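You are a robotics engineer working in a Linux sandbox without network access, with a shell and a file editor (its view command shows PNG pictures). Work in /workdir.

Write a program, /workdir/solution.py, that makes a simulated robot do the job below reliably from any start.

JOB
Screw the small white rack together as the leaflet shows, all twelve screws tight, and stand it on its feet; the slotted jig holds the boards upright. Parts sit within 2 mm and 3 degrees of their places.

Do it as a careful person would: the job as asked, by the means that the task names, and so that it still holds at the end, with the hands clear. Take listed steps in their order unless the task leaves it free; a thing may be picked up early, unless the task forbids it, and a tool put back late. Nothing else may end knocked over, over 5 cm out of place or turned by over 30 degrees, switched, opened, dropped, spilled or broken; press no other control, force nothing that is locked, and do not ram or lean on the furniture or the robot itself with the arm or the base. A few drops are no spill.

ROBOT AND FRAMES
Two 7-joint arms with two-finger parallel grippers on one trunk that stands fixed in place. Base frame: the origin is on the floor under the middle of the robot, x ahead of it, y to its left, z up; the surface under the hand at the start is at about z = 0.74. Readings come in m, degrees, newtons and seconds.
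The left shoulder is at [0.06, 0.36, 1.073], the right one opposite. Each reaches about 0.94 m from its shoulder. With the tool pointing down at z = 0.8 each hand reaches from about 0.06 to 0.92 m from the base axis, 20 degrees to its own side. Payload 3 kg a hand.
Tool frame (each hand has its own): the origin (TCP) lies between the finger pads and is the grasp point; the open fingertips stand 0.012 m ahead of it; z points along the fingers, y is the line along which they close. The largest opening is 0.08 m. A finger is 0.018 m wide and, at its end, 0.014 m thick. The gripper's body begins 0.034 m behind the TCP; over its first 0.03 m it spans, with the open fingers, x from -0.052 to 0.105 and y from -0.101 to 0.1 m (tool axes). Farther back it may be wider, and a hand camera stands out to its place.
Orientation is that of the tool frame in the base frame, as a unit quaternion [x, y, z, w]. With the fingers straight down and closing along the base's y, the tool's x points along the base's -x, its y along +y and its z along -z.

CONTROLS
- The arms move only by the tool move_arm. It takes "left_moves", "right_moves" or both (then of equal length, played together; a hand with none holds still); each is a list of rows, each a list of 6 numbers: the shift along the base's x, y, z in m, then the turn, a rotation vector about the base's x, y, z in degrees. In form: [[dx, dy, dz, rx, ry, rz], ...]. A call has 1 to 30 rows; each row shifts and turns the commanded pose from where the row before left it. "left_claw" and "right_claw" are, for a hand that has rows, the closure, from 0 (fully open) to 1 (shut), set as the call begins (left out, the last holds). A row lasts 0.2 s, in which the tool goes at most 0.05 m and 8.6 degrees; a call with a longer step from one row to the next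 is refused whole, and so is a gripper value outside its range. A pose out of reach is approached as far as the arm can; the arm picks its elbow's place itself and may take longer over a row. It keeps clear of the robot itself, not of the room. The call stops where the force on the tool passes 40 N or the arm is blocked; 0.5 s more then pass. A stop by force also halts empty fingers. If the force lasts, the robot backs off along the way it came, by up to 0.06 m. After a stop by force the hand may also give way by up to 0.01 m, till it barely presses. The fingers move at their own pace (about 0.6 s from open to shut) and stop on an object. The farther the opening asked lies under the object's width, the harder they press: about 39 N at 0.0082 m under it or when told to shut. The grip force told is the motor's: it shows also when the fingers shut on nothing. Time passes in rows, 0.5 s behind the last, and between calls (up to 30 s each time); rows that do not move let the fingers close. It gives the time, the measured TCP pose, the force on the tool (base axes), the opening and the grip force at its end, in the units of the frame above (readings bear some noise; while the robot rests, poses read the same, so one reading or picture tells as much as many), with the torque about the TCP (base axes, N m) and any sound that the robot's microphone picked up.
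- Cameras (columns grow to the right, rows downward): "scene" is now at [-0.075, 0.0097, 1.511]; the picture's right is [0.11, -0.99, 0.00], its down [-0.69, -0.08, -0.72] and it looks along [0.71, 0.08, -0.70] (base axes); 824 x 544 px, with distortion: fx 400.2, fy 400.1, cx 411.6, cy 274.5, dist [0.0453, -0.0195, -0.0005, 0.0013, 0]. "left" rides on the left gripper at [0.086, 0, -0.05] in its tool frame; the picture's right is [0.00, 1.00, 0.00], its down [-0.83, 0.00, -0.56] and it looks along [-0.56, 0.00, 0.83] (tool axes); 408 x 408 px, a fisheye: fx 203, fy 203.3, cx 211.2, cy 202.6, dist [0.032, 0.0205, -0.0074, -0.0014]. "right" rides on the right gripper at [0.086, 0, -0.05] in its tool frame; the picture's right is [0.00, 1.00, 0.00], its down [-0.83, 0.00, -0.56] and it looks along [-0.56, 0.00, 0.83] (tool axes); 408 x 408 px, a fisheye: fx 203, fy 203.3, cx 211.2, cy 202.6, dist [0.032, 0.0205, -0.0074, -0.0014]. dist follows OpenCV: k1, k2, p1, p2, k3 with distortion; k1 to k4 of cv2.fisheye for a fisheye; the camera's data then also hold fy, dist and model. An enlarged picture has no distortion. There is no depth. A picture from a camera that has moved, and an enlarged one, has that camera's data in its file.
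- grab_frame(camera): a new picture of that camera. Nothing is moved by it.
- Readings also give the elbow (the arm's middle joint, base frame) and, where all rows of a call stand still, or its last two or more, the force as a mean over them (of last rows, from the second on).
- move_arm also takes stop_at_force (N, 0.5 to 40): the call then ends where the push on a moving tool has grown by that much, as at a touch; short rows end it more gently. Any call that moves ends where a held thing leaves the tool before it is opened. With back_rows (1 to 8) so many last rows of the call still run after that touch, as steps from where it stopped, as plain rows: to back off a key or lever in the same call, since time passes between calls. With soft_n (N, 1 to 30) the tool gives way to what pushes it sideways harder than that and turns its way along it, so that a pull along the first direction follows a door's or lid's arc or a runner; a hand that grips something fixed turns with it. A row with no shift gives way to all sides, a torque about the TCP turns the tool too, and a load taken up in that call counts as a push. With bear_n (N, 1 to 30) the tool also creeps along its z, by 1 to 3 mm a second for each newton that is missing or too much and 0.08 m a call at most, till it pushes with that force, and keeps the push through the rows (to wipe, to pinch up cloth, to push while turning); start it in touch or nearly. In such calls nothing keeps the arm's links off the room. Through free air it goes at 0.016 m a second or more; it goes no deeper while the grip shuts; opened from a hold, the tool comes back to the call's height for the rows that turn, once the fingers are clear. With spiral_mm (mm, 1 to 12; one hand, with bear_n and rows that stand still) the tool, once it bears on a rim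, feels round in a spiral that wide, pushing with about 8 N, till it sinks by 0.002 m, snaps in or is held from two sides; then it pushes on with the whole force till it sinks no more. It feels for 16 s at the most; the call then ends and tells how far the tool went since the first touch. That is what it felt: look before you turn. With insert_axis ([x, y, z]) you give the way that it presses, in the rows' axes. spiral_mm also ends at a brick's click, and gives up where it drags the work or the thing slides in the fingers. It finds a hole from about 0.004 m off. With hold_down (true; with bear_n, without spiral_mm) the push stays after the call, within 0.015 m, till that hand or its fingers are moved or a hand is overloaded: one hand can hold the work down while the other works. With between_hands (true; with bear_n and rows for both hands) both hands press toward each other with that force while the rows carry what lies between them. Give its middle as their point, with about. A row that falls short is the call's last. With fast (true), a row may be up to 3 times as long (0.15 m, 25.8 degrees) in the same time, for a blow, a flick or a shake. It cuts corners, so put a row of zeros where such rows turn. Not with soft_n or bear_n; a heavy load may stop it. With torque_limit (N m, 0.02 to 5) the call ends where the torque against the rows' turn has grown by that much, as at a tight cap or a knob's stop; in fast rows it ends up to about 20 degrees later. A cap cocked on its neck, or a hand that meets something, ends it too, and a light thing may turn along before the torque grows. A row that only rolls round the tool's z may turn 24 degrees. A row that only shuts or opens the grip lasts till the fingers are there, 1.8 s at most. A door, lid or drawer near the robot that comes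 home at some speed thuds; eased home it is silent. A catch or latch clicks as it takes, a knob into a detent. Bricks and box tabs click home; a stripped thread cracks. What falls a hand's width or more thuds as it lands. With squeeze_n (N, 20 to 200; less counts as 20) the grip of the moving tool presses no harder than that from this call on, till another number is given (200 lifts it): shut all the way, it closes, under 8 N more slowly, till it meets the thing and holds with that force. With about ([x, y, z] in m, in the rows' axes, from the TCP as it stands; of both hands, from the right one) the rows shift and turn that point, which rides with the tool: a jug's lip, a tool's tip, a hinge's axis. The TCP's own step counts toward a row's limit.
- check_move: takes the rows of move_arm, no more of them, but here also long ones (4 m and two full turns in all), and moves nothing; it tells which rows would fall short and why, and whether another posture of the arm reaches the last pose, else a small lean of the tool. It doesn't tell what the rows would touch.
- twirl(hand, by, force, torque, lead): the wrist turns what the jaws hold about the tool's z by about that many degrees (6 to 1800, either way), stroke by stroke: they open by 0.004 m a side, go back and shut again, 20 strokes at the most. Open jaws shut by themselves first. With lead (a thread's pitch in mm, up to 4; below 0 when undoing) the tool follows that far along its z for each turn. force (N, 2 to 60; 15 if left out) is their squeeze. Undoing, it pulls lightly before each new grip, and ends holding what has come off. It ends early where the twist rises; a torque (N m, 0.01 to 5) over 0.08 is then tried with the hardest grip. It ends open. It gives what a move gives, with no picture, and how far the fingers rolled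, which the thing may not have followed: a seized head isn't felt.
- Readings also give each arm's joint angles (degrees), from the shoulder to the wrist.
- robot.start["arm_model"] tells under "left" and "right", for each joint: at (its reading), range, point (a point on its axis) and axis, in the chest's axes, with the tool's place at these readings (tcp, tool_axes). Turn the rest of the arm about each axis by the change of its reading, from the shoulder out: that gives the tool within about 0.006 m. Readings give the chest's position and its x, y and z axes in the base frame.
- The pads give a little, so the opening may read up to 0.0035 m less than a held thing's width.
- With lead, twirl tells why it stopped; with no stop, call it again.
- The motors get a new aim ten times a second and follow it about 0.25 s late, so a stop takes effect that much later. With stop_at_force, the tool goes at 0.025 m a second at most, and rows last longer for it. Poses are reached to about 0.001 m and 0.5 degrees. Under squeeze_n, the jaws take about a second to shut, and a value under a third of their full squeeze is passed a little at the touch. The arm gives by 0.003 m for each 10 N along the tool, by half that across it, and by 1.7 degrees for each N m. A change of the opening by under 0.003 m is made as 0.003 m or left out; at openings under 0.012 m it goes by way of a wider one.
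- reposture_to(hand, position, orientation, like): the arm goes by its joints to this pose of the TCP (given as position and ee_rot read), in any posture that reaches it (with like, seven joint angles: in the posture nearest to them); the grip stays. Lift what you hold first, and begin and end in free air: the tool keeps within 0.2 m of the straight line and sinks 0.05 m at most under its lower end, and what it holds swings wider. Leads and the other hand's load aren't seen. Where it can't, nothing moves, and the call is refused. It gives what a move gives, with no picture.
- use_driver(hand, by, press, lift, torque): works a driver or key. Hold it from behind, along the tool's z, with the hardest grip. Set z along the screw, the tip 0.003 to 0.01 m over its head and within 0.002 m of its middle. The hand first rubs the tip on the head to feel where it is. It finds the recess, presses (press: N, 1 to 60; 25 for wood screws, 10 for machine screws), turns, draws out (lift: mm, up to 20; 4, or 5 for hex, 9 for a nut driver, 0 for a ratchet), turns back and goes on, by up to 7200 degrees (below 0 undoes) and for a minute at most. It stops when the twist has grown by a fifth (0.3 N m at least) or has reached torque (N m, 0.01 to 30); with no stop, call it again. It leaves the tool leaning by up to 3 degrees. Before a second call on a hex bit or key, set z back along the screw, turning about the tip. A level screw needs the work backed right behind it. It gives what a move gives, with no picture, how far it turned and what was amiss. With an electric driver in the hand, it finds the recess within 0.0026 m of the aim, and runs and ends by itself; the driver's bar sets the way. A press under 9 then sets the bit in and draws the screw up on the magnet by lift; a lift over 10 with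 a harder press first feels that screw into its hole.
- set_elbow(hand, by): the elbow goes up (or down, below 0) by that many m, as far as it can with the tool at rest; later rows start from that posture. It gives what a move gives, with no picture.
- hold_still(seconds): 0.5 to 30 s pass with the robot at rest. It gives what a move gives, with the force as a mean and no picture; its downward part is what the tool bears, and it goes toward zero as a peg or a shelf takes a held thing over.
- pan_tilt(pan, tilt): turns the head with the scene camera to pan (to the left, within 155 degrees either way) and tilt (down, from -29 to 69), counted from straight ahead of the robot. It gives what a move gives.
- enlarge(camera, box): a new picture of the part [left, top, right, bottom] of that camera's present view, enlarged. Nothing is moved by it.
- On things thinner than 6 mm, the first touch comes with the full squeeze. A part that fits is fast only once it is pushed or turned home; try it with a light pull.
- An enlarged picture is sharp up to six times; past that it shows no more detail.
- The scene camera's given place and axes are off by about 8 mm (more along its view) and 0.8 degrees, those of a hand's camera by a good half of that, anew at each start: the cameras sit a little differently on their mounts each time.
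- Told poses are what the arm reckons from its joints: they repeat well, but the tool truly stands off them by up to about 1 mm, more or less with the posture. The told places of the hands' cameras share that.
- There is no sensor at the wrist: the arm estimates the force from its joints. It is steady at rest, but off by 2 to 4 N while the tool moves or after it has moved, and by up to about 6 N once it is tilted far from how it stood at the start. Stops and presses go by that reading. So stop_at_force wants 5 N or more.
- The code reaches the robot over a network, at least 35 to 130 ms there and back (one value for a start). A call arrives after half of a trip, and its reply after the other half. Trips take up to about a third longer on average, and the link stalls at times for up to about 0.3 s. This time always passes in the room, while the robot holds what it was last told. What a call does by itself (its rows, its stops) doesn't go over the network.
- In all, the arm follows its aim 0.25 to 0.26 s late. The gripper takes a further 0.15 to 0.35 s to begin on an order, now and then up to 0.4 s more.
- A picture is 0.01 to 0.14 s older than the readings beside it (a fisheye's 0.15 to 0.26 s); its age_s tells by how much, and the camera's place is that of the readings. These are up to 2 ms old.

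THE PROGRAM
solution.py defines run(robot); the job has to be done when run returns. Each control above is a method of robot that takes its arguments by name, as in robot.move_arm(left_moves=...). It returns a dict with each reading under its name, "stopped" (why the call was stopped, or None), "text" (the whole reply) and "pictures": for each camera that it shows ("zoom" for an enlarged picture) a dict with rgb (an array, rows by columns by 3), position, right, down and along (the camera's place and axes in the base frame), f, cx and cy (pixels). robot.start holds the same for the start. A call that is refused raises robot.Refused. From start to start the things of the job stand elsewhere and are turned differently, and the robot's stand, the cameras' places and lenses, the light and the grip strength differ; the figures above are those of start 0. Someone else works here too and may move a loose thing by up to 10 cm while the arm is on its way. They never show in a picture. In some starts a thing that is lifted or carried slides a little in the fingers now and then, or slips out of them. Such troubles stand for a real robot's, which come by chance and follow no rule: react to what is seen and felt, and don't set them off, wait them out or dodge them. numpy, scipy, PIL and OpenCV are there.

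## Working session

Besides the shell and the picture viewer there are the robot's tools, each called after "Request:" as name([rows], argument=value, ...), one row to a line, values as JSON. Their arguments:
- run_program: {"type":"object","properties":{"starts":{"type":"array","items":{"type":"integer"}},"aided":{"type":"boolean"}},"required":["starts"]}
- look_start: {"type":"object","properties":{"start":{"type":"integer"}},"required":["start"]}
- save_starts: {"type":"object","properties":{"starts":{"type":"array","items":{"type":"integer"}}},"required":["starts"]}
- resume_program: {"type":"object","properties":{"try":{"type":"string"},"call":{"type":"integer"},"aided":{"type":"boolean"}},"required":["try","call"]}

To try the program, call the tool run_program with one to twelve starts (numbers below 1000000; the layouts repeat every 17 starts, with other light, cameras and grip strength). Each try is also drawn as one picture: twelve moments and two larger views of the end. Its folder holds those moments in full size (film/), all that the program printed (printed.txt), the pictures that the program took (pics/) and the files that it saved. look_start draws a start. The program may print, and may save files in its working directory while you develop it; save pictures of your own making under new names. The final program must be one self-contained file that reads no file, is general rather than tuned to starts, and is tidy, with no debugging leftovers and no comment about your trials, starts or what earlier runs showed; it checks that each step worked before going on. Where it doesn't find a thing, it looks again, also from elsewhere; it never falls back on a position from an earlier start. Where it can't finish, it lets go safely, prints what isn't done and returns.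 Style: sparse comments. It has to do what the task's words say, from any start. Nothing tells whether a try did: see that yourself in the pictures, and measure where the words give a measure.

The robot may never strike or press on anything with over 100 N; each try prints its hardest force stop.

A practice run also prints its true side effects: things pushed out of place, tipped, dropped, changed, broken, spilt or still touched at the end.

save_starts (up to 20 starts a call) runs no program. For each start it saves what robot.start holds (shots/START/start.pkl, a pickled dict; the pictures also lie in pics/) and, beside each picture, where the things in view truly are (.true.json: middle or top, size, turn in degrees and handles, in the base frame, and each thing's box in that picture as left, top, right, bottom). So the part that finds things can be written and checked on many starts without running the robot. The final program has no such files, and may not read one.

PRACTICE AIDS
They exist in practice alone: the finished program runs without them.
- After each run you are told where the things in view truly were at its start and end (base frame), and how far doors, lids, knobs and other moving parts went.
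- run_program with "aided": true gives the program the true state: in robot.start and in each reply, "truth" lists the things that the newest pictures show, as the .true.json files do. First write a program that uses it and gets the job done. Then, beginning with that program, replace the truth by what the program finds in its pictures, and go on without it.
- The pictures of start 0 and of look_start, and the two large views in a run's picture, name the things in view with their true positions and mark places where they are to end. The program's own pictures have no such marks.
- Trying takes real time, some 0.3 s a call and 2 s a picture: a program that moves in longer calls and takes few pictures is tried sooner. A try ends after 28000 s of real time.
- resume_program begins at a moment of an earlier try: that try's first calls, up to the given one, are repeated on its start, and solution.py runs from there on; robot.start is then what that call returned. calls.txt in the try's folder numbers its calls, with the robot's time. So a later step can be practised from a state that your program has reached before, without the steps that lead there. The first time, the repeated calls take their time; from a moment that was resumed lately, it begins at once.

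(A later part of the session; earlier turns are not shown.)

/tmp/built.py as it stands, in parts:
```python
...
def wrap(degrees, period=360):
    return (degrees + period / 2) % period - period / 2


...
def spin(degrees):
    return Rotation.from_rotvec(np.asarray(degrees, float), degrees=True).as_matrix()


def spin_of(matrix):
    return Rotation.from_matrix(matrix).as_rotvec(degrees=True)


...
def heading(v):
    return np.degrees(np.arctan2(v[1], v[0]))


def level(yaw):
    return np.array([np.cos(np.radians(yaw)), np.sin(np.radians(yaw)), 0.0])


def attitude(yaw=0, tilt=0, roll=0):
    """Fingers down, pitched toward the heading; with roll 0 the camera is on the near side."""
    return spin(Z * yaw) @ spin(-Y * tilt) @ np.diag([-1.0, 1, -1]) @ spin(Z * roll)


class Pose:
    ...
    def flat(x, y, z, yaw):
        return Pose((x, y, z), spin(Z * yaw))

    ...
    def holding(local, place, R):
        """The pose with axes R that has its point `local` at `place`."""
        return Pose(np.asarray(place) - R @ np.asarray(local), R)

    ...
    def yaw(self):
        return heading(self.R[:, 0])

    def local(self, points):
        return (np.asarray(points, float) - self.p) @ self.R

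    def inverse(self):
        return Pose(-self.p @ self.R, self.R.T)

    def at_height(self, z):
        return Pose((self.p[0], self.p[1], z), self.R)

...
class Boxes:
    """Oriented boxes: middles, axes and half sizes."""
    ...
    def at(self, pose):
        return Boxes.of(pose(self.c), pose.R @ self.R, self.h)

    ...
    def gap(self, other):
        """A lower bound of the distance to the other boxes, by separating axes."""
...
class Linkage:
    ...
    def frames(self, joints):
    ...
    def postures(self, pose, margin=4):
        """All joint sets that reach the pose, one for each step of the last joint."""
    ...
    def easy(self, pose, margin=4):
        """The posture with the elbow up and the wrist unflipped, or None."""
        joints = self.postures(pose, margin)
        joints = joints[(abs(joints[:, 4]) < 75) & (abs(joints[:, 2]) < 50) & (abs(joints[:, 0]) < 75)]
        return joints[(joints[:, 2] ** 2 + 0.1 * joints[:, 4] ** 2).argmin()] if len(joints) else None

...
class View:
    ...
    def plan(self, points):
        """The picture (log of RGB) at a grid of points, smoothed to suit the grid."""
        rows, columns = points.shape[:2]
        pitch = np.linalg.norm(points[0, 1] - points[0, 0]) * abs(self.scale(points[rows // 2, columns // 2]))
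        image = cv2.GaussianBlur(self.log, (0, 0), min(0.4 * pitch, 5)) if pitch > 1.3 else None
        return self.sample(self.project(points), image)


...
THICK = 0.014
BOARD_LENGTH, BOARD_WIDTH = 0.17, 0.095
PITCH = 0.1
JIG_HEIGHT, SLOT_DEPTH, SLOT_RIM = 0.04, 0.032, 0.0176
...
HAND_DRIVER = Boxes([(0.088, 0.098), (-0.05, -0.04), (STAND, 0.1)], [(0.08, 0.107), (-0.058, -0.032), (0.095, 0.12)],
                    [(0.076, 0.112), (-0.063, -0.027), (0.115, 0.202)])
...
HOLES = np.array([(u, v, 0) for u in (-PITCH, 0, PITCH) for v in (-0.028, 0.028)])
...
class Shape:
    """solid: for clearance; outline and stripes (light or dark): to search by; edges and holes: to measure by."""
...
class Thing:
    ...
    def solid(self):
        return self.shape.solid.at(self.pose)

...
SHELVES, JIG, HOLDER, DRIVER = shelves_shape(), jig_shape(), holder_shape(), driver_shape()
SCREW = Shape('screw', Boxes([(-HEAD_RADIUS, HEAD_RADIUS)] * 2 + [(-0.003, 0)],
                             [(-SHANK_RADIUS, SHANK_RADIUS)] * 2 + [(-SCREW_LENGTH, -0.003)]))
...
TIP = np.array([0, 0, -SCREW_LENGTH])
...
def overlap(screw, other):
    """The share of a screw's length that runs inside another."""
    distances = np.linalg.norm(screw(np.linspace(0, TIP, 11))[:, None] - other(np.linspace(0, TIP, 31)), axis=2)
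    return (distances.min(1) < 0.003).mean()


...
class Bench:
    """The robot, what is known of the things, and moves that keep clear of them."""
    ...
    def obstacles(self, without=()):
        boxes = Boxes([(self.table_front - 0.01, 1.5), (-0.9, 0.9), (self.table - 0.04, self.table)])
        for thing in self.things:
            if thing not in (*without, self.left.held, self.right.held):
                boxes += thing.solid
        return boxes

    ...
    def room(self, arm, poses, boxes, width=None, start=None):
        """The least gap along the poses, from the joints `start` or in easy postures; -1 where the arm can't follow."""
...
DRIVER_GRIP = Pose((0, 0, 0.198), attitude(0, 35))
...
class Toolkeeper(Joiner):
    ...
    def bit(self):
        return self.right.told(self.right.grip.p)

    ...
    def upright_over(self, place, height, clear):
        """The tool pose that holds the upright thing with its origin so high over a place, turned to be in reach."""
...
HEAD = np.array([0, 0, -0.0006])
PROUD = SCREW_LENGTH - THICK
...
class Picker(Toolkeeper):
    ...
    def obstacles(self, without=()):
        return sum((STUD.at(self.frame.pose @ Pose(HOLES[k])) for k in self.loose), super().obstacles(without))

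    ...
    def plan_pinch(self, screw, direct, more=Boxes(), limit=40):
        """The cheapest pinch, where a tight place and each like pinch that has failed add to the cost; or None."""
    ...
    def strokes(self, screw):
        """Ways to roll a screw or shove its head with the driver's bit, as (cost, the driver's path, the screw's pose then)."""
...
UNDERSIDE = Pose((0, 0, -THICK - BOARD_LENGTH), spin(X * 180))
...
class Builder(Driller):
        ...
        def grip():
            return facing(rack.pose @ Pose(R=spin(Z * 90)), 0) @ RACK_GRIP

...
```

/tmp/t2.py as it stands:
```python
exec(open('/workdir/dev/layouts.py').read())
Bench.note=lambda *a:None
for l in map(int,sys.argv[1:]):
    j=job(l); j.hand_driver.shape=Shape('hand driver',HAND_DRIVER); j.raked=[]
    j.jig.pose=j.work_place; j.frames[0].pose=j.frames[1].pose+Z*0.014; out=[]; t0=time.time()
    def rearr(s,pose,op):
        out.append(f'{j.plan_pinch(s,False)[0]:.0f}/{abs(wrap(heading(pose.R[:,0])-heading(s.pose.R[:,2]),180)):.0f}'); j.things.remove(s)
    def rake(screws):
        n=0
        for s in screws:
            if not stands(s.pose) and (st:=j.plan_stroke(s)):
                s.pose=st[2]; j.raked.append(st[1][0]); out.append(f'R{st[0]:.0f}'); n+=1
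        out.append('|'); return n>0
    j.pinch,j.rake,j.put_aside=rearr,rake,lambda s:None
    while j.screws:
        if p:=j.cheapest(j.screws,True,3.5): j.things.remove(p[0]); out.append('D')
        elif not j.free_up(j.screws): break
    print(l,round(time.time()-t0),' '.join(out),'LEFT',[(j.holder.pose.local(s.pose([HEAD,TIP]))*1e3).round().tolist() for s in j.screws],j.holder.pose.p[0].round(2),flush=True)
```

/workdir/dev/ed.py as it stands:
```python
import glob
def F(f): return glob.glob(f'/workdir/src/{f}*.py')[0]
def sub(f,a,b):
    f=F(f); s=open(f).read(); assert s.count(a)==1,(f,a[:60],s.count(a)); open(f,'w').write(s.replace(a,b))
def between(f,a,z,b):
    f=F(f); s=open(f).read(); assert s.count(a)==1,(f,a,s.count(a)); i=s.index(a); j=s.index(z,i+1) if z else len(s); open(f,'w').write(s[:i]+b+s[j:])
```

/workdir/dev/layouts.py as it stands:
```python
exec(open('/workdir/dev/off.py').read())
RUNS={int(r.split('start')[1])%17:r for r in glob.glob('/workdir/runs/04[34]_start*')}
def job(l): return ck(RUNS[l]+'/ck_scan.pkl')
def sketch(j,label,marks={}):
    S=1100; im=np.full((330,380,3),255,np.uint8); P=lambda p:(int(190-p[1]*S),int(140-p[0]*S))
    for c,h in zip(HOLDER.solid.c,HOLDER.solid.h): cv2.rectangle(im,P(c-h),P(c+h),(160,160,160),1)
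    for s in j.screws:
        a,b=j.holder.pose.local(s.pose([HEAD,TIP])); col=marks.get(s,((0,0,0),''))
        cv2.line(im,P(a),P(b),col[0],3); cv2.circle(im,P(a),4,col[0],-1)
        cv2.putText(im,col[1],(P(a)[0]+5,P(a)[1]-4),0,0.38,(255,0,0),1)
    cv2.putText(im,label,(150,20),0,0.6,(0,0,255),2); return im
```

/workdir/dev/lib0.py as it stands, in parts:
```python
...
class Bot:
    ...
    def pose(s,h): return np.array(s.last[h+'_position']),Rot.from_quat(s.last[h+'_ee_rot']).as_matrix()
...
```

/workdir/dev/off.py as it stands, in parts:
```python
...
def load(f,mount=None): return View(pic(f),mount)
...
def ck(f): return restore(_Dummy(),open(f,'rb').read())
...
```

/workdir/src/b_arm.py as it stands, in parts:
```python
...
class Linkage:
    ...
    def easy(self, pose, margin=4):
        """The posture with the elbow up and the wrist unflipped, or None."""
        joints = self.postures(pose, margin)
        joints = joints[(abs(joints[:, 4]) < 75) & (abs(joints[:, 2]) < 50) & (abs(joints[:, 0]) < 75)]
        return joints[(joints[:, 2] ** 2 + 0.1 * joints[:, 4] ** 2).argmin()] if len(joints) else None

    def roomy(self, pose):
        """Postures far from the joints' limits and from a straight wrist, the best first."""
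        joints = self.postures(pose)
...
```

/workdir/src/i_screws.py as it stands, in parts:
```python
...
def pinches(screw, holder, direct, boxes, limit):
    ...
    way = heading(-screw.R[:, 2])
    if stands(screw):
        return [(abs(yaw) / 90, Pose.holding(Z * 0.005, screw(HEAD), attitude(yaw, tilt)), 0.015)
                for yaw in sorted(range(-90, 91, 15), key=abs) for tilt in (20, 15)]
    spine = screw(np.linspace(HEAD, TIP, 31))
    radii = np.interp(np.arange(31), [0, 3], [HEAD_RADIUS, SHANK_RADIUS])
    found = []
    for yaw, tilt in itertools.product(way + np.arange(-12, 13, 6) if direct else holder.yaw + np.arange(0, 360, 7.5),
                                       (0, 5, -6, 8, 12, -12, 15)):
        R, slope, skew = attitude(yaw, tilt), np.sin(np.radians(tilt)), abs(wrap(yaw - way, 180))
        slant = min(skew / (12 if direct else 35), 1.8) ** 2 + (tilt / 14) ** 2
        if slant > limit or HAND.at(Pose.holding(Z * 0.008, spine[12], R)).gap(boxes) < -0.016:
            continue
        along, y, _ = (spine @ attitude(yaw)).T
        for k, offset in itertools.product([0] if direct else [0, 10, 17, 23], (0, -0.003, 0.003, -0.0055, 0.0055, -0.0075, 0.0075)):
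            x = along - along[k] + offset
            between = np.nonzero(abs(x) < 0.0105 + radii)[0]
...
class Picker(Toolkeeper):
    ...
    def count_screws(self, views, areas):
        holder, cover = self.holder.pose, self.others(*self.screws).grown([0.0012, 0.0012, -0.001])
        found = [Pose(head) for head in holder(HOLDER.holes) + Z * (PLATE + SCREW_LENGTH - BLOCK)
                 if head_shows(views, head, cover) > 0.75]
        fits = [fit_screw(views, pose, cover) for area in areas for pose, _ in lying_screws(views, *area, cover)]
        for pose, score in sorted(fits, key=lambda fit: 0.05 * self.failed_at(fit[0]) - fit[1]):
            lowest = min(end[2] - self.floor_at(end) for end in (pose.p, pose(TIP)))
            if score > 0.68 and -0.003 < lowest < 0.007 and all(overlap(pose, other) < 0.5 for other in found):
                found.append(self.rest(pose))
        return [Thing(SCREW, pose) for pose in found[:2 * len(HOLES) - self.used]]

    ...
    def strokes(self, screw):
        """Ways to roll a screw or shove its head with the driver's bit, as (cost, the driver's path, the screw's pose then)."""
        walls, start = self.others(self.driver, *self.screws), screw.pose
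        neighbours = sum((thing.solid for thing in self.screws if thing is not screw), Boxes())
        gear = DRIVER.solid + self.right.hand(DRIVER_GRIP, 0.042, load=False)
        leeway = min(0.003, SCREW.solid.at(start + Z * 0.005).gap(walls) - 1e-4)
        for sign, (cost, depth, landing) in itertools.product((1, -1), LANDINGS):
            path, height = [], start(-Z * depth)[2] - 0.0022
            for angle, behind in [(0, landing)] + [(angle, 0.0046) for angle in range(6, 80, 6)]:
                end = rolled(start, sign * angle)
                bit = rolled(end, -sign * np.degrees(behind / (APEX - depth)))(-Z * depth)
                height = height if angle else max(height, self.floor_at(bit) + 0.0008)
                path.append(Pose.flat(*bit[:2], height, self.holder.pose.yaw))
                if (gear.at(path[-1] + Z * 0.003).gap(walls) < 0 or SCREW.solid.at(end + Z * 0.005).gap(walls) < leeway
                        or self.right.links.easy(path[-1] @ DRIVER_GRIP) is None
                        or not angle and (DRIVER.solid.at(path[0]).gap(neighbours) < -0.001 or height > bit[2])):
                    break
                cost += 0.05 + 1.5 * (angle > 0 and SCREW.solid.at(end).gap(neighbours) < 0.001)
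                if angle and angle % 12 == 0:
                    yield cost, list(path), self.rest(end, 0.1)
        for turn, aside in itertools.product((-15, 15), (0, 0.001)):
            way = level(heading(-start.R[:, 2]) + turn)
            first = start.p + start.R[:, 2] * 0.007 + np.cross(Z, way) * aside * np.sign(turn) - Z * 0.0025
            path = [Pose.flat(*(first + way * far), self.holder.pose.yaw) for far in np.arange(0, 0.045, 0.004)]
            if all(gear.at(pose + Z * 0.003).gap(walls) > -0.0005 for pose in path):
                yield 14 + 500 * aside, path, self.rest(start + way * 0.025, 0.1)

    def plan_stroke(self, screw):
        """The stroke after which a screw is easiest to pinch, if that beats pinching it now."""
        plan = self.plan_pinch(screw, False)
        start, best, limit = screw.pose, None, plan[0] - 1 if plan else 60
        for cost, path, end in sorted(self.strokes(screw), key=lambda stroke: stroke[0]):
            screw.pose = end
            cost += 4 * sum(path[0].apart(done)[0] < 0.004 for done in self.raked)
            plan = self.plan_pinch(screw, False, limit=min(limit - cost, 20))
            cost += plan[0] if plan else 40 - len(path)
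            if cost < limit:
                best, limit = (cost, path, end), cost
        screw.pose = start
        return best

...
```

```bash
cd /workdir && cat > /tmp/c3.py <<'EOF'
exec(open('/workdir/dev/layouts.py').read())
Bench.note=lambda *a:None
for l in (0,1,2,3,4,7,14):
  for stage in (0,1):
    j=job(l); j.hand_driver.shape=Shape('hand driver',HAND_DRIVER)
    j.things=[t for t in j.things if t.shape is not SCREW and t not in j.boards]
    x,y,_=j.work_place.p
    if stage==0:
        j.jig.pose=j.work_place
        j.shelves=Thing(SHELVES, j.jig.pose @ Pose.flat(0, 0, BOARD_LENGTH - SLOT_DEPTH, 90))
    else:
        j.shelves=Thing(SHELVES,Pose((x - 0.005, y + 0.02, j.table), spin(X * 180) @ spin(Z * 90))@UNDERSIDE)
    j.things.append(j.shelves)
    j.frame=j.frames[stage]; j.frame.pose=j.shelves.pose+Z*THICK
    j.loose=list(range(6)); arm=j.right; arm.held=j.driver; arm.grip=DRIVER_GRIP.inverse()
    j.state=dict(j.state); j.state['right_grip_width']=0.042
    out=[]
    for index in (0,2,4):
        rung=j.frame.pose(HOLES[index]*X)
        hover = j.upright_over(rung, PROUD + 0.014, 0.035)
        tip, ray = hover(arm.grip.p), hover.R @ (arm.grip.p - arm.mount.p)
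        p=hover + (rung - tip + ray * (tip - rung)[2] / ray[2])
        above = Pose.holding(arm.grip.p, rung + Z * 0.008, p.R)
        b=j.obstacles()
        out.append((index,((p(arm.grip.p)-rung)*1e3).round().tolist(),[round(j.room(arm,[q],b)*1e3) for q in (p,above+Z*0.012,above)],j.room(arm,[above-Z*0.02],Boxes())>0))
    print(l,stage,j.frame.pose.yaw.round(),out)
EOF
python /tmp/c3.py
```

```text
0 0 90.0 [(0, [-14.0, -3.0, 30.0], [-1000, 18, 8], True), (2, [-13.0, -4.0, 30.0], [14, 18, 8], True), (4, [-13.0, -6.0, 30.0], [14, 18, 8], True)]
0 1 -90.0 [(0, [-13.0, -6.0, 30.0], [14, 18, 8], True), (2, [-13.0, -5.0, 30.0], [14, 18, 8], True), (4, [-14.0, -3.0, 30.0], [14, 18, 8], True)]
1 0 90.0 [(0, [-15.0, -3.0, 30.0], [14, 18, 8], True), (2, [-14.0, -5.0, 30.0], [-1000, 18, 8], True), (4, [-14.0, -6.0, 30.0], [14, 18, 8], True)]
1 1 -90.0 [(0, [-13.0, -6.0, 30.0], [14, 18, 8], True), (2, [-14.0, -5.0, 30.0], [14, 18, 8], True), (4, [-15.0, -3.0, 30.0], [14, 18, 8], True)]
2 0 90.0 [(0, [-14.0, -3.0, 30.0], [14, 18, 8], True), (2, [-14.0, -5.0, 30.0], [14, 18, 8], True), (4, [-13.0, -6.0, 30.0], [14, 18, 8], True)]
2 1 -90.0 [(0, [-13.0, -7.0, 30.0], [14, 18, 8], True), (2, [-14.0, -5.0, 30.0], [14, 18, 8], True), (4, [-14.0, -4.0, 30.0], [14, 18, 8], True)]
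3 0 90.0 [(0, [-15.0, -2.0, 30.0], [14, 19, 8], True), (2, [-15.0, -4.0, 30.0], [14, 18, 8], True), (4, [-14.0, -6.0, 30.0], [14, 18, 8], True)]
3 1 -90.0 [(0, [-14.0, -6.0, 30.0], [14, 18, 8], True), (2, [-14.0, -7.0, 30.0], [14, 18, 8], True), (4, [-15.0, -2.0, 30.0], [14, 19, 8], True)]
4 0 90.0 [(0, [-18.0, -3.0, 30.0], [14, 18, 8], True), (2, [-17.0, -5.0, 30.0], [14, 18, 8], True), (4, [-17.0, -7.0, 30.0], [14, 18, 8], True)]
4 1 -90.0 [(0, [-16.0, -7.0, 30.0], [14, 18, 8], True), (2, [-17.0, -5.0, 30.0], [14, 18, 8], True), (4, [-18.0, -3.0, 30.0], [14, 18, 8], True)]
7 0 90.0 [(0, [-17.0, -2.0, 30.0], [14, 19, 8], True), (2, [-16.0, -4.0, 30.0], [14, 18, 8], True), (4, [-16.0, -5.0, 30.0], [14, 18, 8], True)]
7 1 -90.0 [(0, [-16.0, -6.0, 30.0], [14, 18, 8], True), (2, [-16.0, -4.0, 30.0], [14, 18, 8], True), (4, [-17.0, -2.0, 30.0], [14, 18, 8], True)]
14 0 90.0 [(0, [-15.0, -3.0, 30.0], [14, 18, 8], False), (2, [-15.0, -5.0, 30.0], [14, 18, 8], True), (4, [-14.0, -7.0, 30.0], [14, 18, 8], True)]
14 1 -90.0 [(0, [-14.0, -7.0, 30.0], [14, 18, 8], True), (2, [-15.0, -6.0, 30.0], [14, 18, 8], True), (4, [-14.0, -6.0, 30.0], [14, 18, 8], True)]
```

```bash
cd /workdir && for r in runs/049*; do echo "== $r"; tail -4 $r/printed.txt | cut -c1-200; grep -h "down\|spiral" $r/notes.txt | grep -v "down \[" | cut -c1-170; done
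```

```text
== runs/049_start51
    return step(*arguments)
  File "solution.py", line 1396, in fetch_jig
    raise Trouble('the jig does not slide')
<run_path>.Trouble: the jig does not slide
== runs/049_start52
    ~~~~~~~~~~^^^^^^^^^^^^^^^^^^^^^^^^^^^^^^
  File "solution.py", line 1308, in sight
    raise Trouble(f'cannot find the {thing.shape.name} again')
<run_path>.Trouble: cannot find the second frame again
 405.7 #284 down stopped in row 17 (right hand): the force on the tool changed by as much as was asked; the commanded pose now lies on the row's line, as far along as the
 484.6 #335 spiral [ 0.0029 -0.0015 -0.0011]
 599.6 #428 STEP 8 screw it down cpu 93 wall 23:57:25
 965.6 #698 down None [ 1.4407 -0.442  -0.4472] [ 0.8  0.3 -1.2]
1011.2 #720 down None [ 0.5235 -1.0021  0.6694] [2.7 1.7 1.6]
== runs/049_start53
    ~~~~~~~~~~^^^^^^^^^^^
  File "solution.py", line 1041, in swing
    raise Trouble(f'no clear way for the {arm.side} hand')
<run_path>.Trouble: no clear way for the right hand
 379.5 #245 down None [-0.5335  0.0425  0.1627] [0.1 0.8 2.3]
 534.1 #318 down None [-1.283  -0.447   0.5426] [ 1.   0.  -2.5]
 612.6 #361 down stopped in row 18 (right hand): the force on the tool changed by as much as was asked; the commanded pose now lies on the row's line, as far along as the
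 690.1 #403 down stopped in row 17 (right hand): the force on the tool changed by as much as was asked; the commanded pose now lies on the row's line, as far along as the
 787.2 #459 down None [-0.4044  0.186   0.6914] [0.5 1.1 0.8]
 865.1 #500 down stopped in row 18 (right hand): the force on the tool changed by as much as was asked; the commanded pose now lies on the row's line, as far along as the
 944.8 #542 down None [ 0.1005 -0.5173  0.3978] [ 1.   1.2 -1.6]
1020.5 #583 down None [-0.3432  0.3088 -0.0243] [-0.2  0.5 -2.7]
1159.5 #672 down None [0.1139 1.3049 0.6039] [ 0.  -2.3  3.9]
== runs/049_start54
DONE
 334.4 #233 down stopped in row 17 (right hand): the force on the tool changed by as much as was asked; the commanded pose now lies on the row's line, as far along as the
 503.5 #334 down stopped in row 18 (right hand): the force on the tool changed by as much as was asked; the commanded pose now lies on the row's line, as far along as the
 604.2 #404 down None [0.2387 0.353  0.4061] [-0.6 -1.8  2.9]
 783.0 #548 STEP 8 screw it down cpu 149 wall 00:03:17
1271.9 #947 down None [-1.1634 -0.9766  0.1847] [-1.7  3.8  4.4]
1317.0 #968 down None [0.7479 1.0861 0.3584] [ 7.2 -3.4  1.2]
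1371.7 #1011 STEP 11 screw that down cpu 159 wall 00:28:15
1853.5 #1361 down stopped in row 5 (right hand): the force on the tool changed by as much as was asked; the commanded pose now lies on the row's line, as far along as the
1874.2 #1362 spiral [0.45   1.152  0.5581]
1905.7 #1380 down None [ 0.3968 -0.9721 -0.0277] [ 4.4 -6.3 -1.7]
== runs/049_start56
    ~~~~~~~~~~~~~^^^^^^
  File "solution.py", line 2094, in seat_bit
    raise Trouble('the bit does not find the recess')
<run_path>.Trouble: the bit does not find the recess
 480.9 #328 down None [0.4744 0.8165 0.3824] [1.4 0.9 0.9]
 768.0 #545 STEP 8 screw it down cpu 147 wall 00:03:33
1166.0 #861 down stopped in row 12 (right hand): the force on the tool changed by as much as was asked; the commanded pose now lies on the row's line, as far along as the
1171.2 #862 spiral [-1.7259 -0.3478 23.3153]
1184.0 #872 down stopped in row 13 (right hand): the force on the tool changed by as much as was asked; the commanded pose now lies on the row's line, as far along as the
1190.4 #873 spiral [-4.7808 -0.4119 -0.7454]
1237.9 #896 down None [ 1.5402 -1.0829 -0.0386] [-2.7 -2.1 -1.8]
1336.5 #984 STEP 11 screw that down cpu 159 wall 00:24:01
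== runs/049_start57
    ~~~~~~~~^^^^^^^^^^^^^^^^^^^^^^^^^^^^^^^^^^^^^^^^
  File "solution.py", line 387, in move
    raise Bump(stopped)
<run_path>.Bump: stopped in row 3 (left hand): the force on the tool passed its limit at 68 N (the readings are from after the stop); the commanded pose is now the measured one
 477.6 #311 down None [ 0.1486 -0.3637  0.2131] [-2.5 -0.8  2.8]
 624.2 #420 spiral [-0.0122 -0.0057  0.0046]
 639.4 #429 spiral [-0.0132 -0.0016 -0.0104]
== runs/049_start58
    ~~~~~~~~~~^^^^^^^^^^^
  File "solution.py", line 1041, in swing
    raise Trouble(f'no clear way for the {arm.side} hand')
<run_path>.Trouble: no clear way for the left hand
== runs/049_start61
DONE
 368.0 #252 down None [0.7852 1.2611 0.3929] [-0.3  2.1  4.9]
 507.1 #344 spiral [-0.0025 -0.0028 -0.0007]
 590.4 #410 STEP 8 screw it down cpu 68 wall 23:57:41
 962.7 #694 down None [ 0.861  -0.8475  0.9583] [-0.9  2.3  1.5]
1008.8 #715 down None [0.2696 1.1614 0.0941] [3.  0.4 2.7]
1064.8 #778 STEP 11 screw that down cpu 76 wall 00:16:15
1576.0 #1146 down stopped in row 17 (right hand): the force on the tool changed by as much as was asked; the commanded pose now lies on the row's line, as far along as th
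1609.2 #1165 down None [0.7972 0.7071 0.9141] [-1.1  0.6 -0.1]
== runs/049_start62
                            orientation=Rotation.from_matrix(pose.R).as_quat().tolist(), like=joints.tolist())
  File "solution.py", line 952, in call
    raise Trouble(f'{name} was refused: {refusal}') from None
<run_path>.Trouble: reposture_to was refused: it found no way there; nothing moved
 376.4 #247 down None [ 0.022  -0.1472  0.2437] [2.7 0.8 0.4]
 555.0 #366 spiral [-0.0168 -0.002  -0.0049]
== runs/049_start64
    ~~~~~~~~~~^^^^^^^^^^^^^^^^^^^^^^^^^^^^^^
  File "solution.py", line 1308, in sight
    raise Trouble(f'cannot find the {thing.shape.name} again')
<run_path>.Trouble: cannot find the board again
 326.6 #238 down None [ 0.8066  1.2819 -0.0034] [-1.3 -1.2  4.5]
== runs/049_start66
    ~~~~~~~~~~~~~^^^^^^
  File "solution.py", line 2094, in seat_bit
    raise Trouble('the bit does not find the recess')
<run_path>.Trouble: the bit does not find the recess
 541.6 #405 spiral [-0.0003 -0.0001 -0.0019]
 574.9 #428 spiral [-0.0162 -0.0007  0.0067]
 601.3 #438 spiral [-0.0018 -0.0014 -0.0016]
 709.2 #523 STEP 8 screw it down cpu 68 wall 23:57:35
== runs/049_start67
    ~~~~~~~~^^^^^^^^^^^^^^^^^^^^^^^^^^^^^^
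  File "solution.py", line 360, in take
    raise Trouble(f'the fingers missed the {thing.shape.name} (opening {self.width * 1000:.1f} mm)')
<run_path>.Trouble: the fingers missed the driver (opening 5.9 mm)
```

```bash
cd /workdir && cat >> /tmp/c3.py <<'EOF'
EOF
python - <<'EOF'
s=open('/tmp/c3.py').read()
s=s.replace("for l in (0,1,2,3,4,7,14):","for l in (0,1,14,7):").replace("for stage in (0,1):","for stage in (0,):")
s=s.replace("        out.append(","        print([ (None if (e:=arm.links.easy(q)) is None else e.round(), len(arm.links.postures(q))) for q in (hover,p,above,above-Z*0.02)])\n        if arm.links.easy(p) is None: print(arm.links.postures(p).round()[::6])\n        0 and out.append(")
exec(s)
EOF
```

```text
[(array([ 26.,   2.,   8., 115., -19.,  30.,  29.]), 179), (None, 186), (array([ 35.,   3.,  -2., 116., -19.,  27.,  30.]), 183), (array([ 30.,   5.,   3., 118., -21.,  25.,  32.]), 184)]
[[ 110.   71. -107.  112.   81.   66.  -26.]
 [ 116.   49.  -99.  113.   61.   48.  -20.]
 [ 118.   39.  -95.  114.   49.   40.  -14.]
 [ 120.   31.  -94.  116.   38.   35.   -8.]
 [ 121.   25.  -93.  117.   29.   32.   -2.]
 [ 122.   20.  -92.  117.   19.   30.    4.]
 [ 122.   15.  -92.  118.   10.   29.   10.]
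 [ 123.   10.  -91.  118.    2.   29.   16.]
 [ 123.    6.  -91.  118.   -7.   29.   22.]
 [ 122.    1.  -88.  117.  -16.   30.   28.]
 [ -53.    4.   88.  117.  -25.   31.   34.]
 [ -53.    9.   89.  116.  -35.   34.   40.]
 [ -52.   16.   91.  115.  -45.   38.   46.]
 [ -50.   26.   93.  114.  -56.   44.   52.]
 [ -47.   41.   98.  112.  -71.   57.   58.]
 [ -66.  -57.   79.  112.   69.   54.  -23.]
 [ -63.  -44.   83.  114.   54.   43.  -17.]
 [ -61.  -35.   86.  115.   43.   37.  -11.]
 [ -60.  -28.   87.  116.   33.   34.   -5.]
 [ -59.  -22.   88.  117.   24.   31.    1.]
 [ -58.  -17.   88.  117.   15.   30.    7.]
 [ -57.  -13.   89.  118.    6.   29.   13.]
 [ -57.   -8.   89.  118.   -3.   29.   19.]
 [ -57.   -4.   90.  118.  -12.   29.   25.]
 [ 129.   -1.  -95.  117.  -21.   30.   31.]
 [ 127.   -6.  -91.  116.  -30.   33.   37.]
 [ 128.  -13.  -90.  115.  -40.   36.   43.]
 [ 129.  -21.  -88.  114.  -50.   41.   49.]
 [ 131.  -32.  -85.  113.  -63.   49.   55.]
 [ 100.   94. -119.  112.   99.   88.  -26.]
 [ -80.  -94.   61.  112.   99.   88.  -26.]]
[(array([ 41.,  12.,  -1., 101., -16.,  33.,  27.]), 142), (array([ 42.,  10.,  -1., 104., -17.,  33.,  28.]), 145), (array([ 42.,  13.,  -1., 103., -17.,  31.,  28.]), 138), (array([ 42.,  14.,  -2., 105., -18.,  28.,  29.]), 146)]
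[(array([ 48.,  25.,  -2.,  83., -13.,  39.,  24.]), 114), (array([ 46.,  23.,   0.,  87., -16.,  38.,  26.]), 117), (array([ 48.,  26.,  -2.,  85., -14.,  36.,  25.]), 119), (array([ 48.,  27.,  -2.,  87., -15.,  34.,  26.]), 118)]
0 0 90.0 []
[(array([ 22.,  -6.,   3., 124., -18.,  29.,  29.]), 186), (array([ 24.,  -8.,   1., 127., -19.,  29.,  30.]), 180), (array([ 24.,  -4.,   1., 126., -20.,  26.,  31.]), 187), (array([ 27.,  -3.,  -2., 127., -22.,  23.,  33.]), 196)]
[(array([ 26.,   3.,   8., 114., -19.,  31.,  29.]), 179), (None, 186), (array([ 34.,   4.,  -1., 116., -19.,  28.,  30.]), 178), (array([ 30.,   5.,   3., 118., -21.,  25.,  32.]), 184)]
[[ 110.   70. -107.  112.   80.   65.  -26.]
 [ 116.   49.  -98.  113.   61.   48.  -20.]
 [ 118.   39.  -95.  114.   48.   40.  -14.]
 [ 119.   31.  -93.  116.   38.   35.   -8.]
 [ 120.   25.  -92.  116.   28.   32.   -2.]
 [ 121.   20.  -92.  117.   19.   30.    4.]
 [ 122.   15.  -91.  118.   10.   29.   10.]
 [ 123.   10.  -91.  118.    1.   29.   16.]
 [ 123.    6.  -91.  118.   -7.   29.   22.]
 [ 120.    1.  -86.  117.  -16.   30.   28.]
 [ -53.    4.   88.  117.  -25.   31.   34.]
 [ -53.   10.   89.  116.  -35.   34.   40.]
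 [ -52.   17.   91.  115.  -45.   38.   46.]
 [ -50.   26.   93.  114.  -56.   45.   52.]
 [ -47.   42.   98.  112.  -72.   57.   58.]
 [ -66.  -57.   79.  112.   68.   54.  -23.]
 [ -63.  -43.   83.  114.   54.   43.  -17.]
 [ -61.  -34.   86.  115.   43.   37.  -11.]
 [ -60.  -28.   87.  116.   33.   33.   -5.]
 [ -59.  -22.   88.  117.   24.   31.    1.]
 [ -58.  -17.   88.  117.   15.   30.    7.]
 [ -58.  -13.   89.  118.    6.   29.   13.]
 [ -57.   -8.   89.  118.   -3.   29.   19.]
 [ -57.   -4.   90.  118.  -12.   29.   25.]
 [ 130.   -1.  -96.  117.  -21.   30.   31.]
 [ 127.   -7.  -91.  116.  -30.   33.   37.]
 [ 128.  -13.  -90.  115.  -40.   36.   43.]
 [ 129.  -21.  -88.  114.  -50.   41.   49.]
 [ 131.  -33.  -85.  113.  -63.   50.   55.]
 [ 100.   95. -120.  112.  100.   88.  -26.]
 [ -80.  -95.   60.  112.  100.   88.  -26.]]
[(array([ 41.,  13.,  -0., 101., -16.,  34.,  27.]), 138), (array([ 41.,  10.,  -0., 104., -17.,  33.,  28.]), 144), (array([ 41.,  14.,  -1., 103., -17.,  31.,  28.]), 138), (array([ 42.,  15.,  -2., 104., -18.,  28.,  29.]), 146)]
1 0 90.0 []
[(array([ 26.,  -2.,   3., 120., -18.,  29.,  29.]), 187), (array([ 29.,  -5.,   1., 123., -19.,  29.,  30.]), 184), (array([ 37.,  -1.,  -8., 122., -20.,  27.,  31.]), 191), (None, 198)]
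[(array([ 37.,   7.,  -0., 109., -17.,  32.,  28.]), 162), (array([ 38.,   4.,  -0., 112., -18.,  31.,  29.]), 175), (array([ 39.,   8.,  -3., 111., -18.,  29.,  29.]), 168), (array([ 36.,   9.,   1., 112., -20.,  26.,  31.]), 166)]
[(array([ 44.,  18.,  -1.,  93., -15.,  36.,  26.]), 124), (array([ 44.,  15.,  -1.,  97., -16.,  35.,  27.]), 130), (array([ 44.,  19.,  -1.,  96., -16.,  33.,  27.]), 129), (array([ 44.,  20.,  -1.,  97., -17.,  30.,  28.]), 130)]
14 0 90.0 []
[(array([ 25.,  10.,  -3., 105., -16.,  32.,  27.]), 162), (array([ 20.,   7.,   3., 108., -18.,  32.,  29.]), 167), (array([ 22.,  11.,   1., 106., -18.,  30.,  29.]), 161), (array([ 23.,  12.,  -1., 108., -19.,  27.,  30.]), 166)]
[(array([ 30.,  18.,  -1.,  94., -15.,  36.,  26.]), 134), (array([ 31.,  15.,  -1.,  98., -16.,  34.,  27.]), 143), (array([ 31.,  18.,  -1.,  96., -16.,  33.,  27.]), 140), (array([ 31.,  19.,  -1.,  98., -17.,  30.,  28.]), 139)]
[(array([ 37.,  28.,  -1.,  78., -14.,  41.,  24.]), 106), (array([ 37.,  25.,  -1.,  83., -14.,  39.,  25.]), 114), (array([ 36.,  29.,  -0.,  80., -15.,  38.,  25.]), 108), (array([ 36.,  30.,  -0.,  82., -16.,  35.,  26.]), 112)]
7 0 90.0 []
```

```bash
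cd /workdir && for s in 58 62 53; do echo "== $s"; grep -v "^ *[0-9.]* #[0-9]* \(edges\|holes\|spot\|width\|down \[\|pinch\|cost\|laid\)" runs/049_start$s/notes.txt | tail -14 | cut -c1-230; done
```

```text
== 58
 135.3 #121 screws 12 [(np.float64(-0.122), np.float64(-0.123), np.float64(0.005), 156), (np.float64(0.055), np.float64(0.118), np.float64(0.005), 176), (np.float64(-0.065), np.float64(-0.116), np.float64(0.005), 177), (np.float64
 170.7 #135 elbow [ -21.3   51.5   33.1   89.7  -34.4   49.4 -155.4] [ -10.7   47.4   19.7   90.6  -20.3   45.7 -162.8] [   5.5348   44.9751    0.4833   91.536    -0.644    43.6171 -174.    ] [ 0.218   0.8955 -0.4388]
 186.6 #145 elbow [ 37.3  45.8 -24.  100.6  27.4  39.3  58.2] [ 30.4  43.9 -16.3 101.2  18.6  37.4  63.5] [ 15.0238  42.2079  -0.0823 101.9119  -0.0439  35.7992  75.    ] [0.  0.1 0. ]
 201.5 #153 elbow [ -22.4   48.7   27.4   91.5  -28.5   46.9 -162.9] [ -18.4   47.3   22.5   91.8  -23.3   45.6 -165.6] [   0.8521   44.201    -0.2175   92.9528    0.0545   42.8481 -179.    ] [0.4659 0.7742 0.437 ]
 218.9 #163 elbow [ 33.1  62.5 -28.4  70.5  24.7  54.4  93.4] [ 17.1  58.1  -4.8  71.3  -1.   51.7 105.2] [ 13.5893  57.8624   0.2283  71.5283  -6.8396  51.8246 108.    ] [ 0.3 -0.1  0.4]
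 234.7 #171 elbow [ -31.1   52.9   44.2   95.1  -42.1   55.7 -150. ] [  -7.9   42.5   15.7   97.1  -13.7   47.3 -165.5] [   5.6643   40.9665    0.359    97.7134    0.4006   46.2227 -174.    ] [0.38   0.09   0.2931]
 250.2 #181 elbow [ 11.8  62.5 -11.9  67.8  15.   36.1  -3.6] [ 11.8  62.5 -11.9  67.7  15.   36.2  -3.5] [ 3.8311 61.561  -0.5091 68.3087 -0.6316 35.2076  4.    ] [0.1 0.1 0. ]
 265.4 #189 elbow [ -12.1   47.    16.2   87.6  -13.4   62.3 -171.5] [ -12.1   47.    16.2   87.6  -13.4   62.3 -171.5] [   0.6848   45.5269    0.2455   88.0475   -0.2024   61.2463 -179.    ] [0.3541 0.5129 0.3813]
 296.4 #207 elbow [  -8.9   55.7   17.5   72.1  -16.    63.2 -169. ] [   1.5   54.1    2.4   72.5   -1.9   61.9 -175.7] [   3.5109   54.0007   -0.5115   72.652     0.7618   61.8397 -177.    ] [-0.474  -0.0157 -0.2551]
 302.5 #208 CK 4
 302.5 #208 STEP 4 fetch the jig cpu 36 wall 23:49:17
 307.6 #210 no clear way for the left hand; trying again
 309.0 #212 no clear way for the left hand; trying again
 310.4 #214 no clear way for the left hand; trying again
== 62
 448.2 #305 screws 12 [(np.float64(-0.07), np.float64(0.068), np.float64(0.038), -180), (np.float64(-0.122), np.float64(-0.12), np.float64(0.005), 46), (np.float64(0.02), np.float64(-0.052), np.float64(0.012), -93), (np.float64(0.
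 494.9 #321 elbow [-35.   47.7  35.7  98.7 -29.7  45.6 -92.6] [  -5.6   40.3    2.6   99.7    5.1   41.5 -113.5] [  -4.451    40.3088    1.4331   99.6514    6.1117   41.7125 -114.    ] [0.871  0.0237 0.0646]
 498.3 #322 CK 6
 498.3 #322 STEP 6 stand the boards in the jig cpu 114 wall 23:56:27
 499.4 #323 elbow [  5.9 -30.2 -27.8 146.9 -15.5  61.1 -11. ] [ -3.  -28.3 -19.6 147.1 -10.5  60.1 -15.1] [-24.056  -26.3099   0.0886 147.1209   0.0457  59.189  -24.    ] [-0.7083 -0.6184  0.407 ]
 520.5 #342 left [ 0.0007 -0.0001 -0.0011]
 546.8 #365 left [ 0.0005 -0.0005  0.0282]
 555.0 #366 spiral [-0.0168 -0.002  -0.0049]
 577.0 #382 the jig is not where it was; trying again
 587.6 #388 elbow [ 17.   24.8  15.9 102.1 -15.9  40.6  26.8] [ 17.   24.8  15.9 102.1 -15.9  40.5  26.8] [ 32.6495  23.8262  -1.4979 102.4767  -5.5547  39.408   20.    ] [ 0.2941  1.2393 -0.4341]
 600.3 #396 the jig is not where it was; trying again
 614.8 #406 elbow [ 16.6  26.9  15.2  98.7 -15.5  41.6  25.3] [ 16.6  26.9  15.2  98.8 -15.5  41.6  25.3] [31.3471 25.8968 -1.4587 99.2327 -5.1341 40.5196 19.    ] [ 1.2371  0.6072 -0.1601]
 624.8 #410 stopped in row 2 (left hand): the force on the tool passed its limit at 50 N (the readings are from after the stop); the commanded pose is now the measured one; trying again
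 635.3 #416 elbow [ 15.8  27.3  16.3  98.1 -16.6  42.2  26.4] [ 15.8  27.3  16.3  98.1 -16.7  42.1  26.4] [31.3338 26.1134 -1.4294 98.8883 -5.1358 40.6477 19.    ] [ 1.2621  1.1841 -0.1893]
== 53
1189.2 #705 stroke 46 12 [0.121 0.161 0.005]
1189.2 #705 stroke 27.6 13 [-0.104  0.212  0.045]
1243.9 #719 raked None
1245.1 #720 no clear way for the right hand; trying again
1245.1 #720 no clear way for the right hand; trying again
1245.1 #720 no clear way for the right hand; trying again
1245.1 #720 no clear way for the right hand; trying again
1245.1 #720 no clear way for the right hand; trying again
1245.1 #720 no clear way for the right hand; trying again
1245.1 #720 no clear way for the right hand; trying again
1245.1 #720 no clear way for the right hand; trying again
1245.1 #720 no clear way for the right hand; trying again
1245.1 #720 no clear way for the right hand; trying again
1245.1 #720 no clear way for the right hand; trying again
```

```bash
cd /workdir && cat > /tmp/c4.py <<'EOF'
exec(open('/workdir/dev/off.py').read())
L=pickle.load(open('runs/049_start53/log.pkl','rb'))
j=ck('runs/049_start53/ck_5.pkl')
for n in (690,700,705):
    l=[l for l in L if l['n']<=n and l['truth']][-1]
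    print(n,l['n'],[(j.holder.pose.local(t['centre'])*1e3).round().tolist() for t in l['truth'] if 'screw' in t['name'] and 'size' in t and max(t['size'])<0.04])
EOF
python /tmp/c4.py; grep "screws\|stroke" runs/049_start53/notes.txt | sed 's/np.float64//g' | cut -c1-520 | tail -12
```

```text
690 689 [[-102.0, -48.0, 31.0], [-101.0, 16.0, 31.0], [-17.0, 6.0, 31.0], [-19.0, -52.0, 31.0], [-63.0, -51.0, 31.0], [-63.0, 15.0, 31.0], [25.0, -38.0, 12.0], [133.0, 154.0, 4.0]]
700 699 []
705 705 [[133.0, 154.0, 4.0]]
 798.5 #477 stroke 30.6 11 [0.101 0.102 0.005]
 875.5 #518 screws 12 [((-0.115), (-0.022), (0.038), -180), ((0.025), (-0.055), (0.012), 88), ((-0.078), (-0.049), (0.032), -10), ((-0.118), (-0.048), (0.032), 0), ((-0.03), (0.011), (0.032), -26), ((-0.078), (0.011), (0.032), 6), ((0.093), (0.128), (0.005), 14), ((0.013), (0.03), (0.012), 77), ((-0.033), (-0.05), (0.032), -14), ((-0.116), (0.013), (0.032), 8), ((0.061), (-0.107), (0.005), -127), ((-0.059), (-0.1), (0.005), -148)]
 875.5 #518 stroke 29.6 11 [0.093 0.128 0.005]
 954.8 #560 screws 12 [((-0.115), (-0.022), (0.038), -180), ((0.013), (0.03), (0.015), 78), ((-0.078), (-0.049), (0.032), -9), ((-0.031), (0.011), (0.032), -27), ((-0.079), (0.012), (0.032), 5), ((0.025), (-0.054), (0.012), 88), ((-0.118), (-0.049), (0.032), 3), ((0.108), (0.181), (0.005), -51), ((-0.033), (-0.05), (0.032), -15), ((0.062), (-0.107), (0.005), -130), ((-0.116), (0.013), (0.032), 7), ((-0.059), (-0.1), (0.005), -148)]
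 954.8 #560 stroke 42 12 [0.108 0.181 0.005]
1029.9 #600 screws 12 [((-0.115), (-0.022), (0.038), -180), ((-0.077), (-0.049), (0.032), -8), ((-0.118), (-0.049), (0.032), 2), ((0.025), (-0.055), (0.012), 92), ((0.014), (0.031), (0.012), 82), ((-0.078), (0.012), (0.032), 7), ((0.062), (-0.107), (0.005), -126), ((-0.033), (-0.049), (0.032), -16), ((-0.03), (0.012), (0.032), -28), ((-0.116), (0.013), (0.032), 8), ((-0.06), (-0.1), (0.005), -147), ((0.122), (0.162), (0.005), -34)]
1102.9 #656 screws 12 [((-0.115), (-0.022), (0.038), -180), ((-0.078), (-0.049), (0.032), -9), ((-0.118), (-0.049), (0.032), 0), ((-0.078), (0.013), (0.032), 6), ((-0.031), (0.011), (0.032), -27), ((0.024), (-0.055), (0.012), 88), ((0.121), (0.161), (0.005), -37), ((-0.033), (-0.05), (0.032), -16), ((-0.105), (0.212), (0.045), 35), ((0.062), (-0.108), (0.005), -129), ((-0.116), (0.013), (0.032), 6), ((-0.06), (-0.1), (0.005), -147)]
1102.9 #656 stroke 42 12 [0.121 0.161 0.005]
1102.9 #656 stroke 27.6 13 [-0.105  0.212  0.045]
1189.2 #705 screws 12 [((-0.115), (-0.022), (0.038), -180), ((0.062), (-0.107), (0.005), -129), ((0.025), (-0.055), (0.012), 88), ((-0.033), (-0.049), (0.032), -15), ((-0.077), (-0.049), (0.032), -10), ((-0.118), (-0.048), (0.032), 1), ((-0.078), (0.013), (0.032), 6), ((-0.03), (0.011), (0.032), -27), ((0.121), (0.161), (0.005), -35), ((-0.104), (0.212), (0.045), 36), ((-0.06), (-0.101), (0.005), -150), ((-0.116), (0.014), (0.032), 7)]
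1189.2 #705 stroke 46 12 [0.121 0.161 0.005]
1189.2 #705 stroke 27.6 13 [-0.104  0.212  0.045]
```

```bash
cd /workdir && python - <<'EOF'
exec(open('/workdir/dev/ed.py').read())
sub('b_',"""        joints = self.postures(pose, margin)
        joints = joints[(abs(joints[:, 4]) < 75)""","""        joints = self.postures(pose, margin)
        # With the upper arm upright, the first joint can stand in for the third.
        twist = np.radians(joints[:, 2])
        upright = (abs(joints[:, 1] * np.sin(twist)) < 0.6) & (abs(joints[:, 1]) < 5)
        joints[upright, :3] = np.c_[wrap(joints[:, 0] + joints[:, 2]), joints[:, 1] * np.cos(twist), 0 * twist][upright]
        joints = joints[(abs(joints[:, 4]) < 75)""")
sub('i_s',"(0, 5, -6, 8, 12, -12, 15)):","(0, 5, -6, 8, 12, -12, 15, 25, 35)):")
sub('i_s',"""        leeway = min(0.003, SCREW.solid.at(start + Z * 0.005).gap(walls) - 1e-4)
""","""        leeway = min(0.003, SCREW.solid.at(start + Z * 0.005).gap(walls) - 1e-4)
        outward = level(heading(start.p - self.right.links.shoulder))
        leans = [spin(np.cross(outward, Z) * lean) @ spin(Z * self.holder.pose.yaw) for lean in (0, 6, 12, 18)]
        R = next((R for R in leans if self.right.links.easy(Pose(start.p + outward * 0.025 + Z * 0.1, R) @ DRIVER_GRIP)
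                  is not None), leans[-1])
""")
sub('i_s',"path.append(Pose.flat(*bit[:2], height, self.holder.pose.yaw))","path.append(Pose(bit, R).at_height(height))")
sub('i_s',"path = [Pose.flat(*(first + way * far), self.holder.pose.yaw) for far in np.arange(0, 0.045, 0.004)]","path = [Pose(first + way * far, R) for far in np.arange(0, 0.045, 0.004)]")
sub('i_s',"""            cost += plan[0] if plan else 40 - len(path)
""","""            nearer = np.subtract(*(np.linalg.norm(pose.p - self.right.links.shoulder) for pose in (start, end)))
            cost += plan[0] if plan else 35 - nearer / 0.004
""")
sub('i_s',"""            if score > 0.68 and -0.003 < lowest < 0.007 and all(overlap(pose, other) < 0.5 for other in found):
""","""            x, y, z = self.jig.pose.local(pose(TIP / 2))
            slot = max(abs(x) / 0.055, abs(y) / 0.12, abs(wrap(y, PITCH)) / 0.011, abs(z) / 0.01) < 1
            if score > 0.68 and -0.003 < lowest < 0.007 and not slot and all(overlap(pose, other) < 0.5 for other in found):
""")
EOF
python /tmp/c3.py 2>&1 | grep -c -- "-1000"; python /tmp/t2.py 2
```

```text
0
2 227 D D D D D 2/41 3/56 5/63 7/83 8/85 R32 R2 | 2/25 R55 | R39 | R34 | R39 | R35 | R43 | R37 | R32 | R43 | R38 | R47 | R38 | R33 | R47 | R39 | R51 | R41 | R36 | R51 | R42 | R55 | R36 | LEFT [[[131.0, 117.0, 4.0], [159.0, 108.0, 2.0]]] 0.78
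```

```bash
cd /workdir && cat > /tmp/c5.py <<'EOF'
exec(open('/workdir/dev/layouts.py').read())
Bench.note=lambda *a:None
j=job(2); j.hand_driver.shape=Shape('hand driver',HAND_DRIVER); j.raked=[]
j.jig.pose=j.work_place; j.frames[0].pose=j.frames[1].pose+Z*0.014
s=max(j.screws,key=lambda s:s.pose.p[0]); j.things=[t for t in j.things if t.shape is not SCREW or t is s]
H=j.holder.pose; print(H.p,H.yaw,(H.local(s.pose([HEAD,TIP]))*1e3).round().tolist())
start=s.pose
for cost,path,end in j.strokes(s):
    s.pose=end; p=j.plan_pinch(s,False,limit=40); s.pose=start
    print(round(cost,1),len(path),spin_of(path[0].R).round(),(H.local(end([HEAD,TIP]))*1e3).round()[:,:2].tolist(),round(np.linalg.norm((end.p-j.right.links.shoulder)[:2]),3),p and round(p[0],1))
# reach map
for d in (0.82,0.83,0.84,0.85,0.86,0.87,0.88):
    p=j.right.links.shoulder*[1,1,0]+level(20)*d+Z*0.752
    print(d,[[j.right.links.easy(Pose(p,attitude(20+y,t))) is not None for t in (15,25,35,45)] for y in (0,-25,-45)])
EOF
python /tmp/c5.py
```

```text
[ 0.7791 -0.2002  0.7392] -0.04548695276500802 [[87.0, 120.0, 4.0], [112.0, 105.0, 2.0]]
0.2 3 [ 0.  0. -0.] [[82.0, 110.0], [110.0, 100.0]] 0.845 None
0.2 5 [ 0.  0. -0.] [[80.0, 99.0], [109.0, 96.0]] 0.839 None
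1.2 3 [ 0.  0. -0.] [[82.0, 110.0], [110.0, 100.0]] 0.845 None
1.3 5 [ 0.  0. -0.] [[80.0, 99.0], [109.0, 96.0]] 0.839 None
3.1 3 [ 0.  0. -0.] [[82.0, 110.0], [110.0, 100.0]] 0.845 None
3.2 5 [ 0.  0. -0.] [[80.0, 99.0], [109.0, 96.0]] 0.839 None
3.1 3 [ 0.  0. -0.] [[82.0, 110.0], [110.0, 100.0]] 0.845 None
3.2 5 [ 0.  0. -0.] [[80.0, 99.0], [109.0, 96.0]] 0.839 None
0.2 3 [ 0.  0. -0.] [[93.0, 128.0], [115.0, 109.0]] 0.862 None
0.2 5 [ 0.  0. -0.] [[101.0, 136.0], [118.0, 112.0]] 0.872 None
0.3 7 [ 0.  0. -0.] [[111.0, 141.0], [122.0, 114.0]] 0.883 None
0.4 9 [ 0.  0. -0.] [[121.0, 144.0], [127.0, 116.0]] 0.894 None
0.5 11 [ 0.  0. -0.] [[132.0, 146.0], [132.0, 116.0]] 0.904 None
1.2 3 [ 0.  0. -0.] [[93.0, 128.0], [115.0, 109.0]] 0.862 None
1.3 5 [ 0.  0. -0.] [[101.0, 136.0], [118.0, 112.0]] 0.872 None
1.4 7 [ 0.  0. -0.] [[111.0, 141.0], [122.0, 114.0]] 0.883 None
1.5 9 [ 0.  0. -0.] [[121.0, 144.0], [127.0, 116.0]] 0.894 None
1.6 11 [ 0.  0. -0.] [[132.0, 146.0], [132.0, 116.0]] 0.904 None
3.1 3 [ 0.  0. -0.] [[93.0, 128.0], [115.0, 109.0]] 0.862 None
3.2 5 [ 0.  0. -0.] [[101.0, 136.0], [118.0, 112.0]] 0.872 None
3.3 7 [ 0.  0. -0.] [[111.0, 141.0], [122.0, 114.0]] 0.883 None
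3.4 9 [ 0.  0. -0.] [[121.0, 144.0], [127.0, 116.0]] 0.894 None
3.5 11 [ 0.  0. -0.] [[132.0, 146.0], [132.0, 116.0]] 0.904 None
3.1 3 [ 0.  0. -0.] [[93.0, 128.0], [115.0, 109.0]] 0.862 None
3.2 5 [ 0.  0. -0.] [[101.0, 136.0], [118.0, 112.0]] 0.872 None
3.3 7 [ 0.  0. -0.] [[111.0, 141.0], [122.0, 114.0]] 0.883 None
3.4 9 [ 0.  0. -0.] [[121.0, 144.0], [127.0, 116.0]] 0.894 None
3.5 11 [ 0.  0. -0.] [[132.0, 146.0], [132.0, 116.0]] 0.904 None
3.6 13 [ 0.  0. -0.] [[143.0, 144.0], [137.0, 116.0]] 0.914 None
14 12 [ 0.  0. -0.] [[111.0, 113.0], [136.0, 98.0]] 0.873 None
14.5 12 [ 0.  0. -0.] [[111.0, 113.0], [136.0, 98.0]] 0.873 None
0.82 [[True, True, True, True], [True, True, True, True], [True, True, True, True]]
0.83 [[True, True, True, True], [True, True, True, True], [False, True, True, True]]
0.84 [[False, True, True, True], [False, True, True, True], [False, False, True, True]]
0.85 [[False, True, True, True], [False, True, True, True], [False, False, True, True]]
0.86 [[False, False, True, True], [False, False, True, True], [False, False, False, True]]
0.87 [[False, False, True, True], [False, False, False, True], [False, False, False, False]]
0.88 [[False, False, False, True], [False, False, False, False], [False, False, False, False]]
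```

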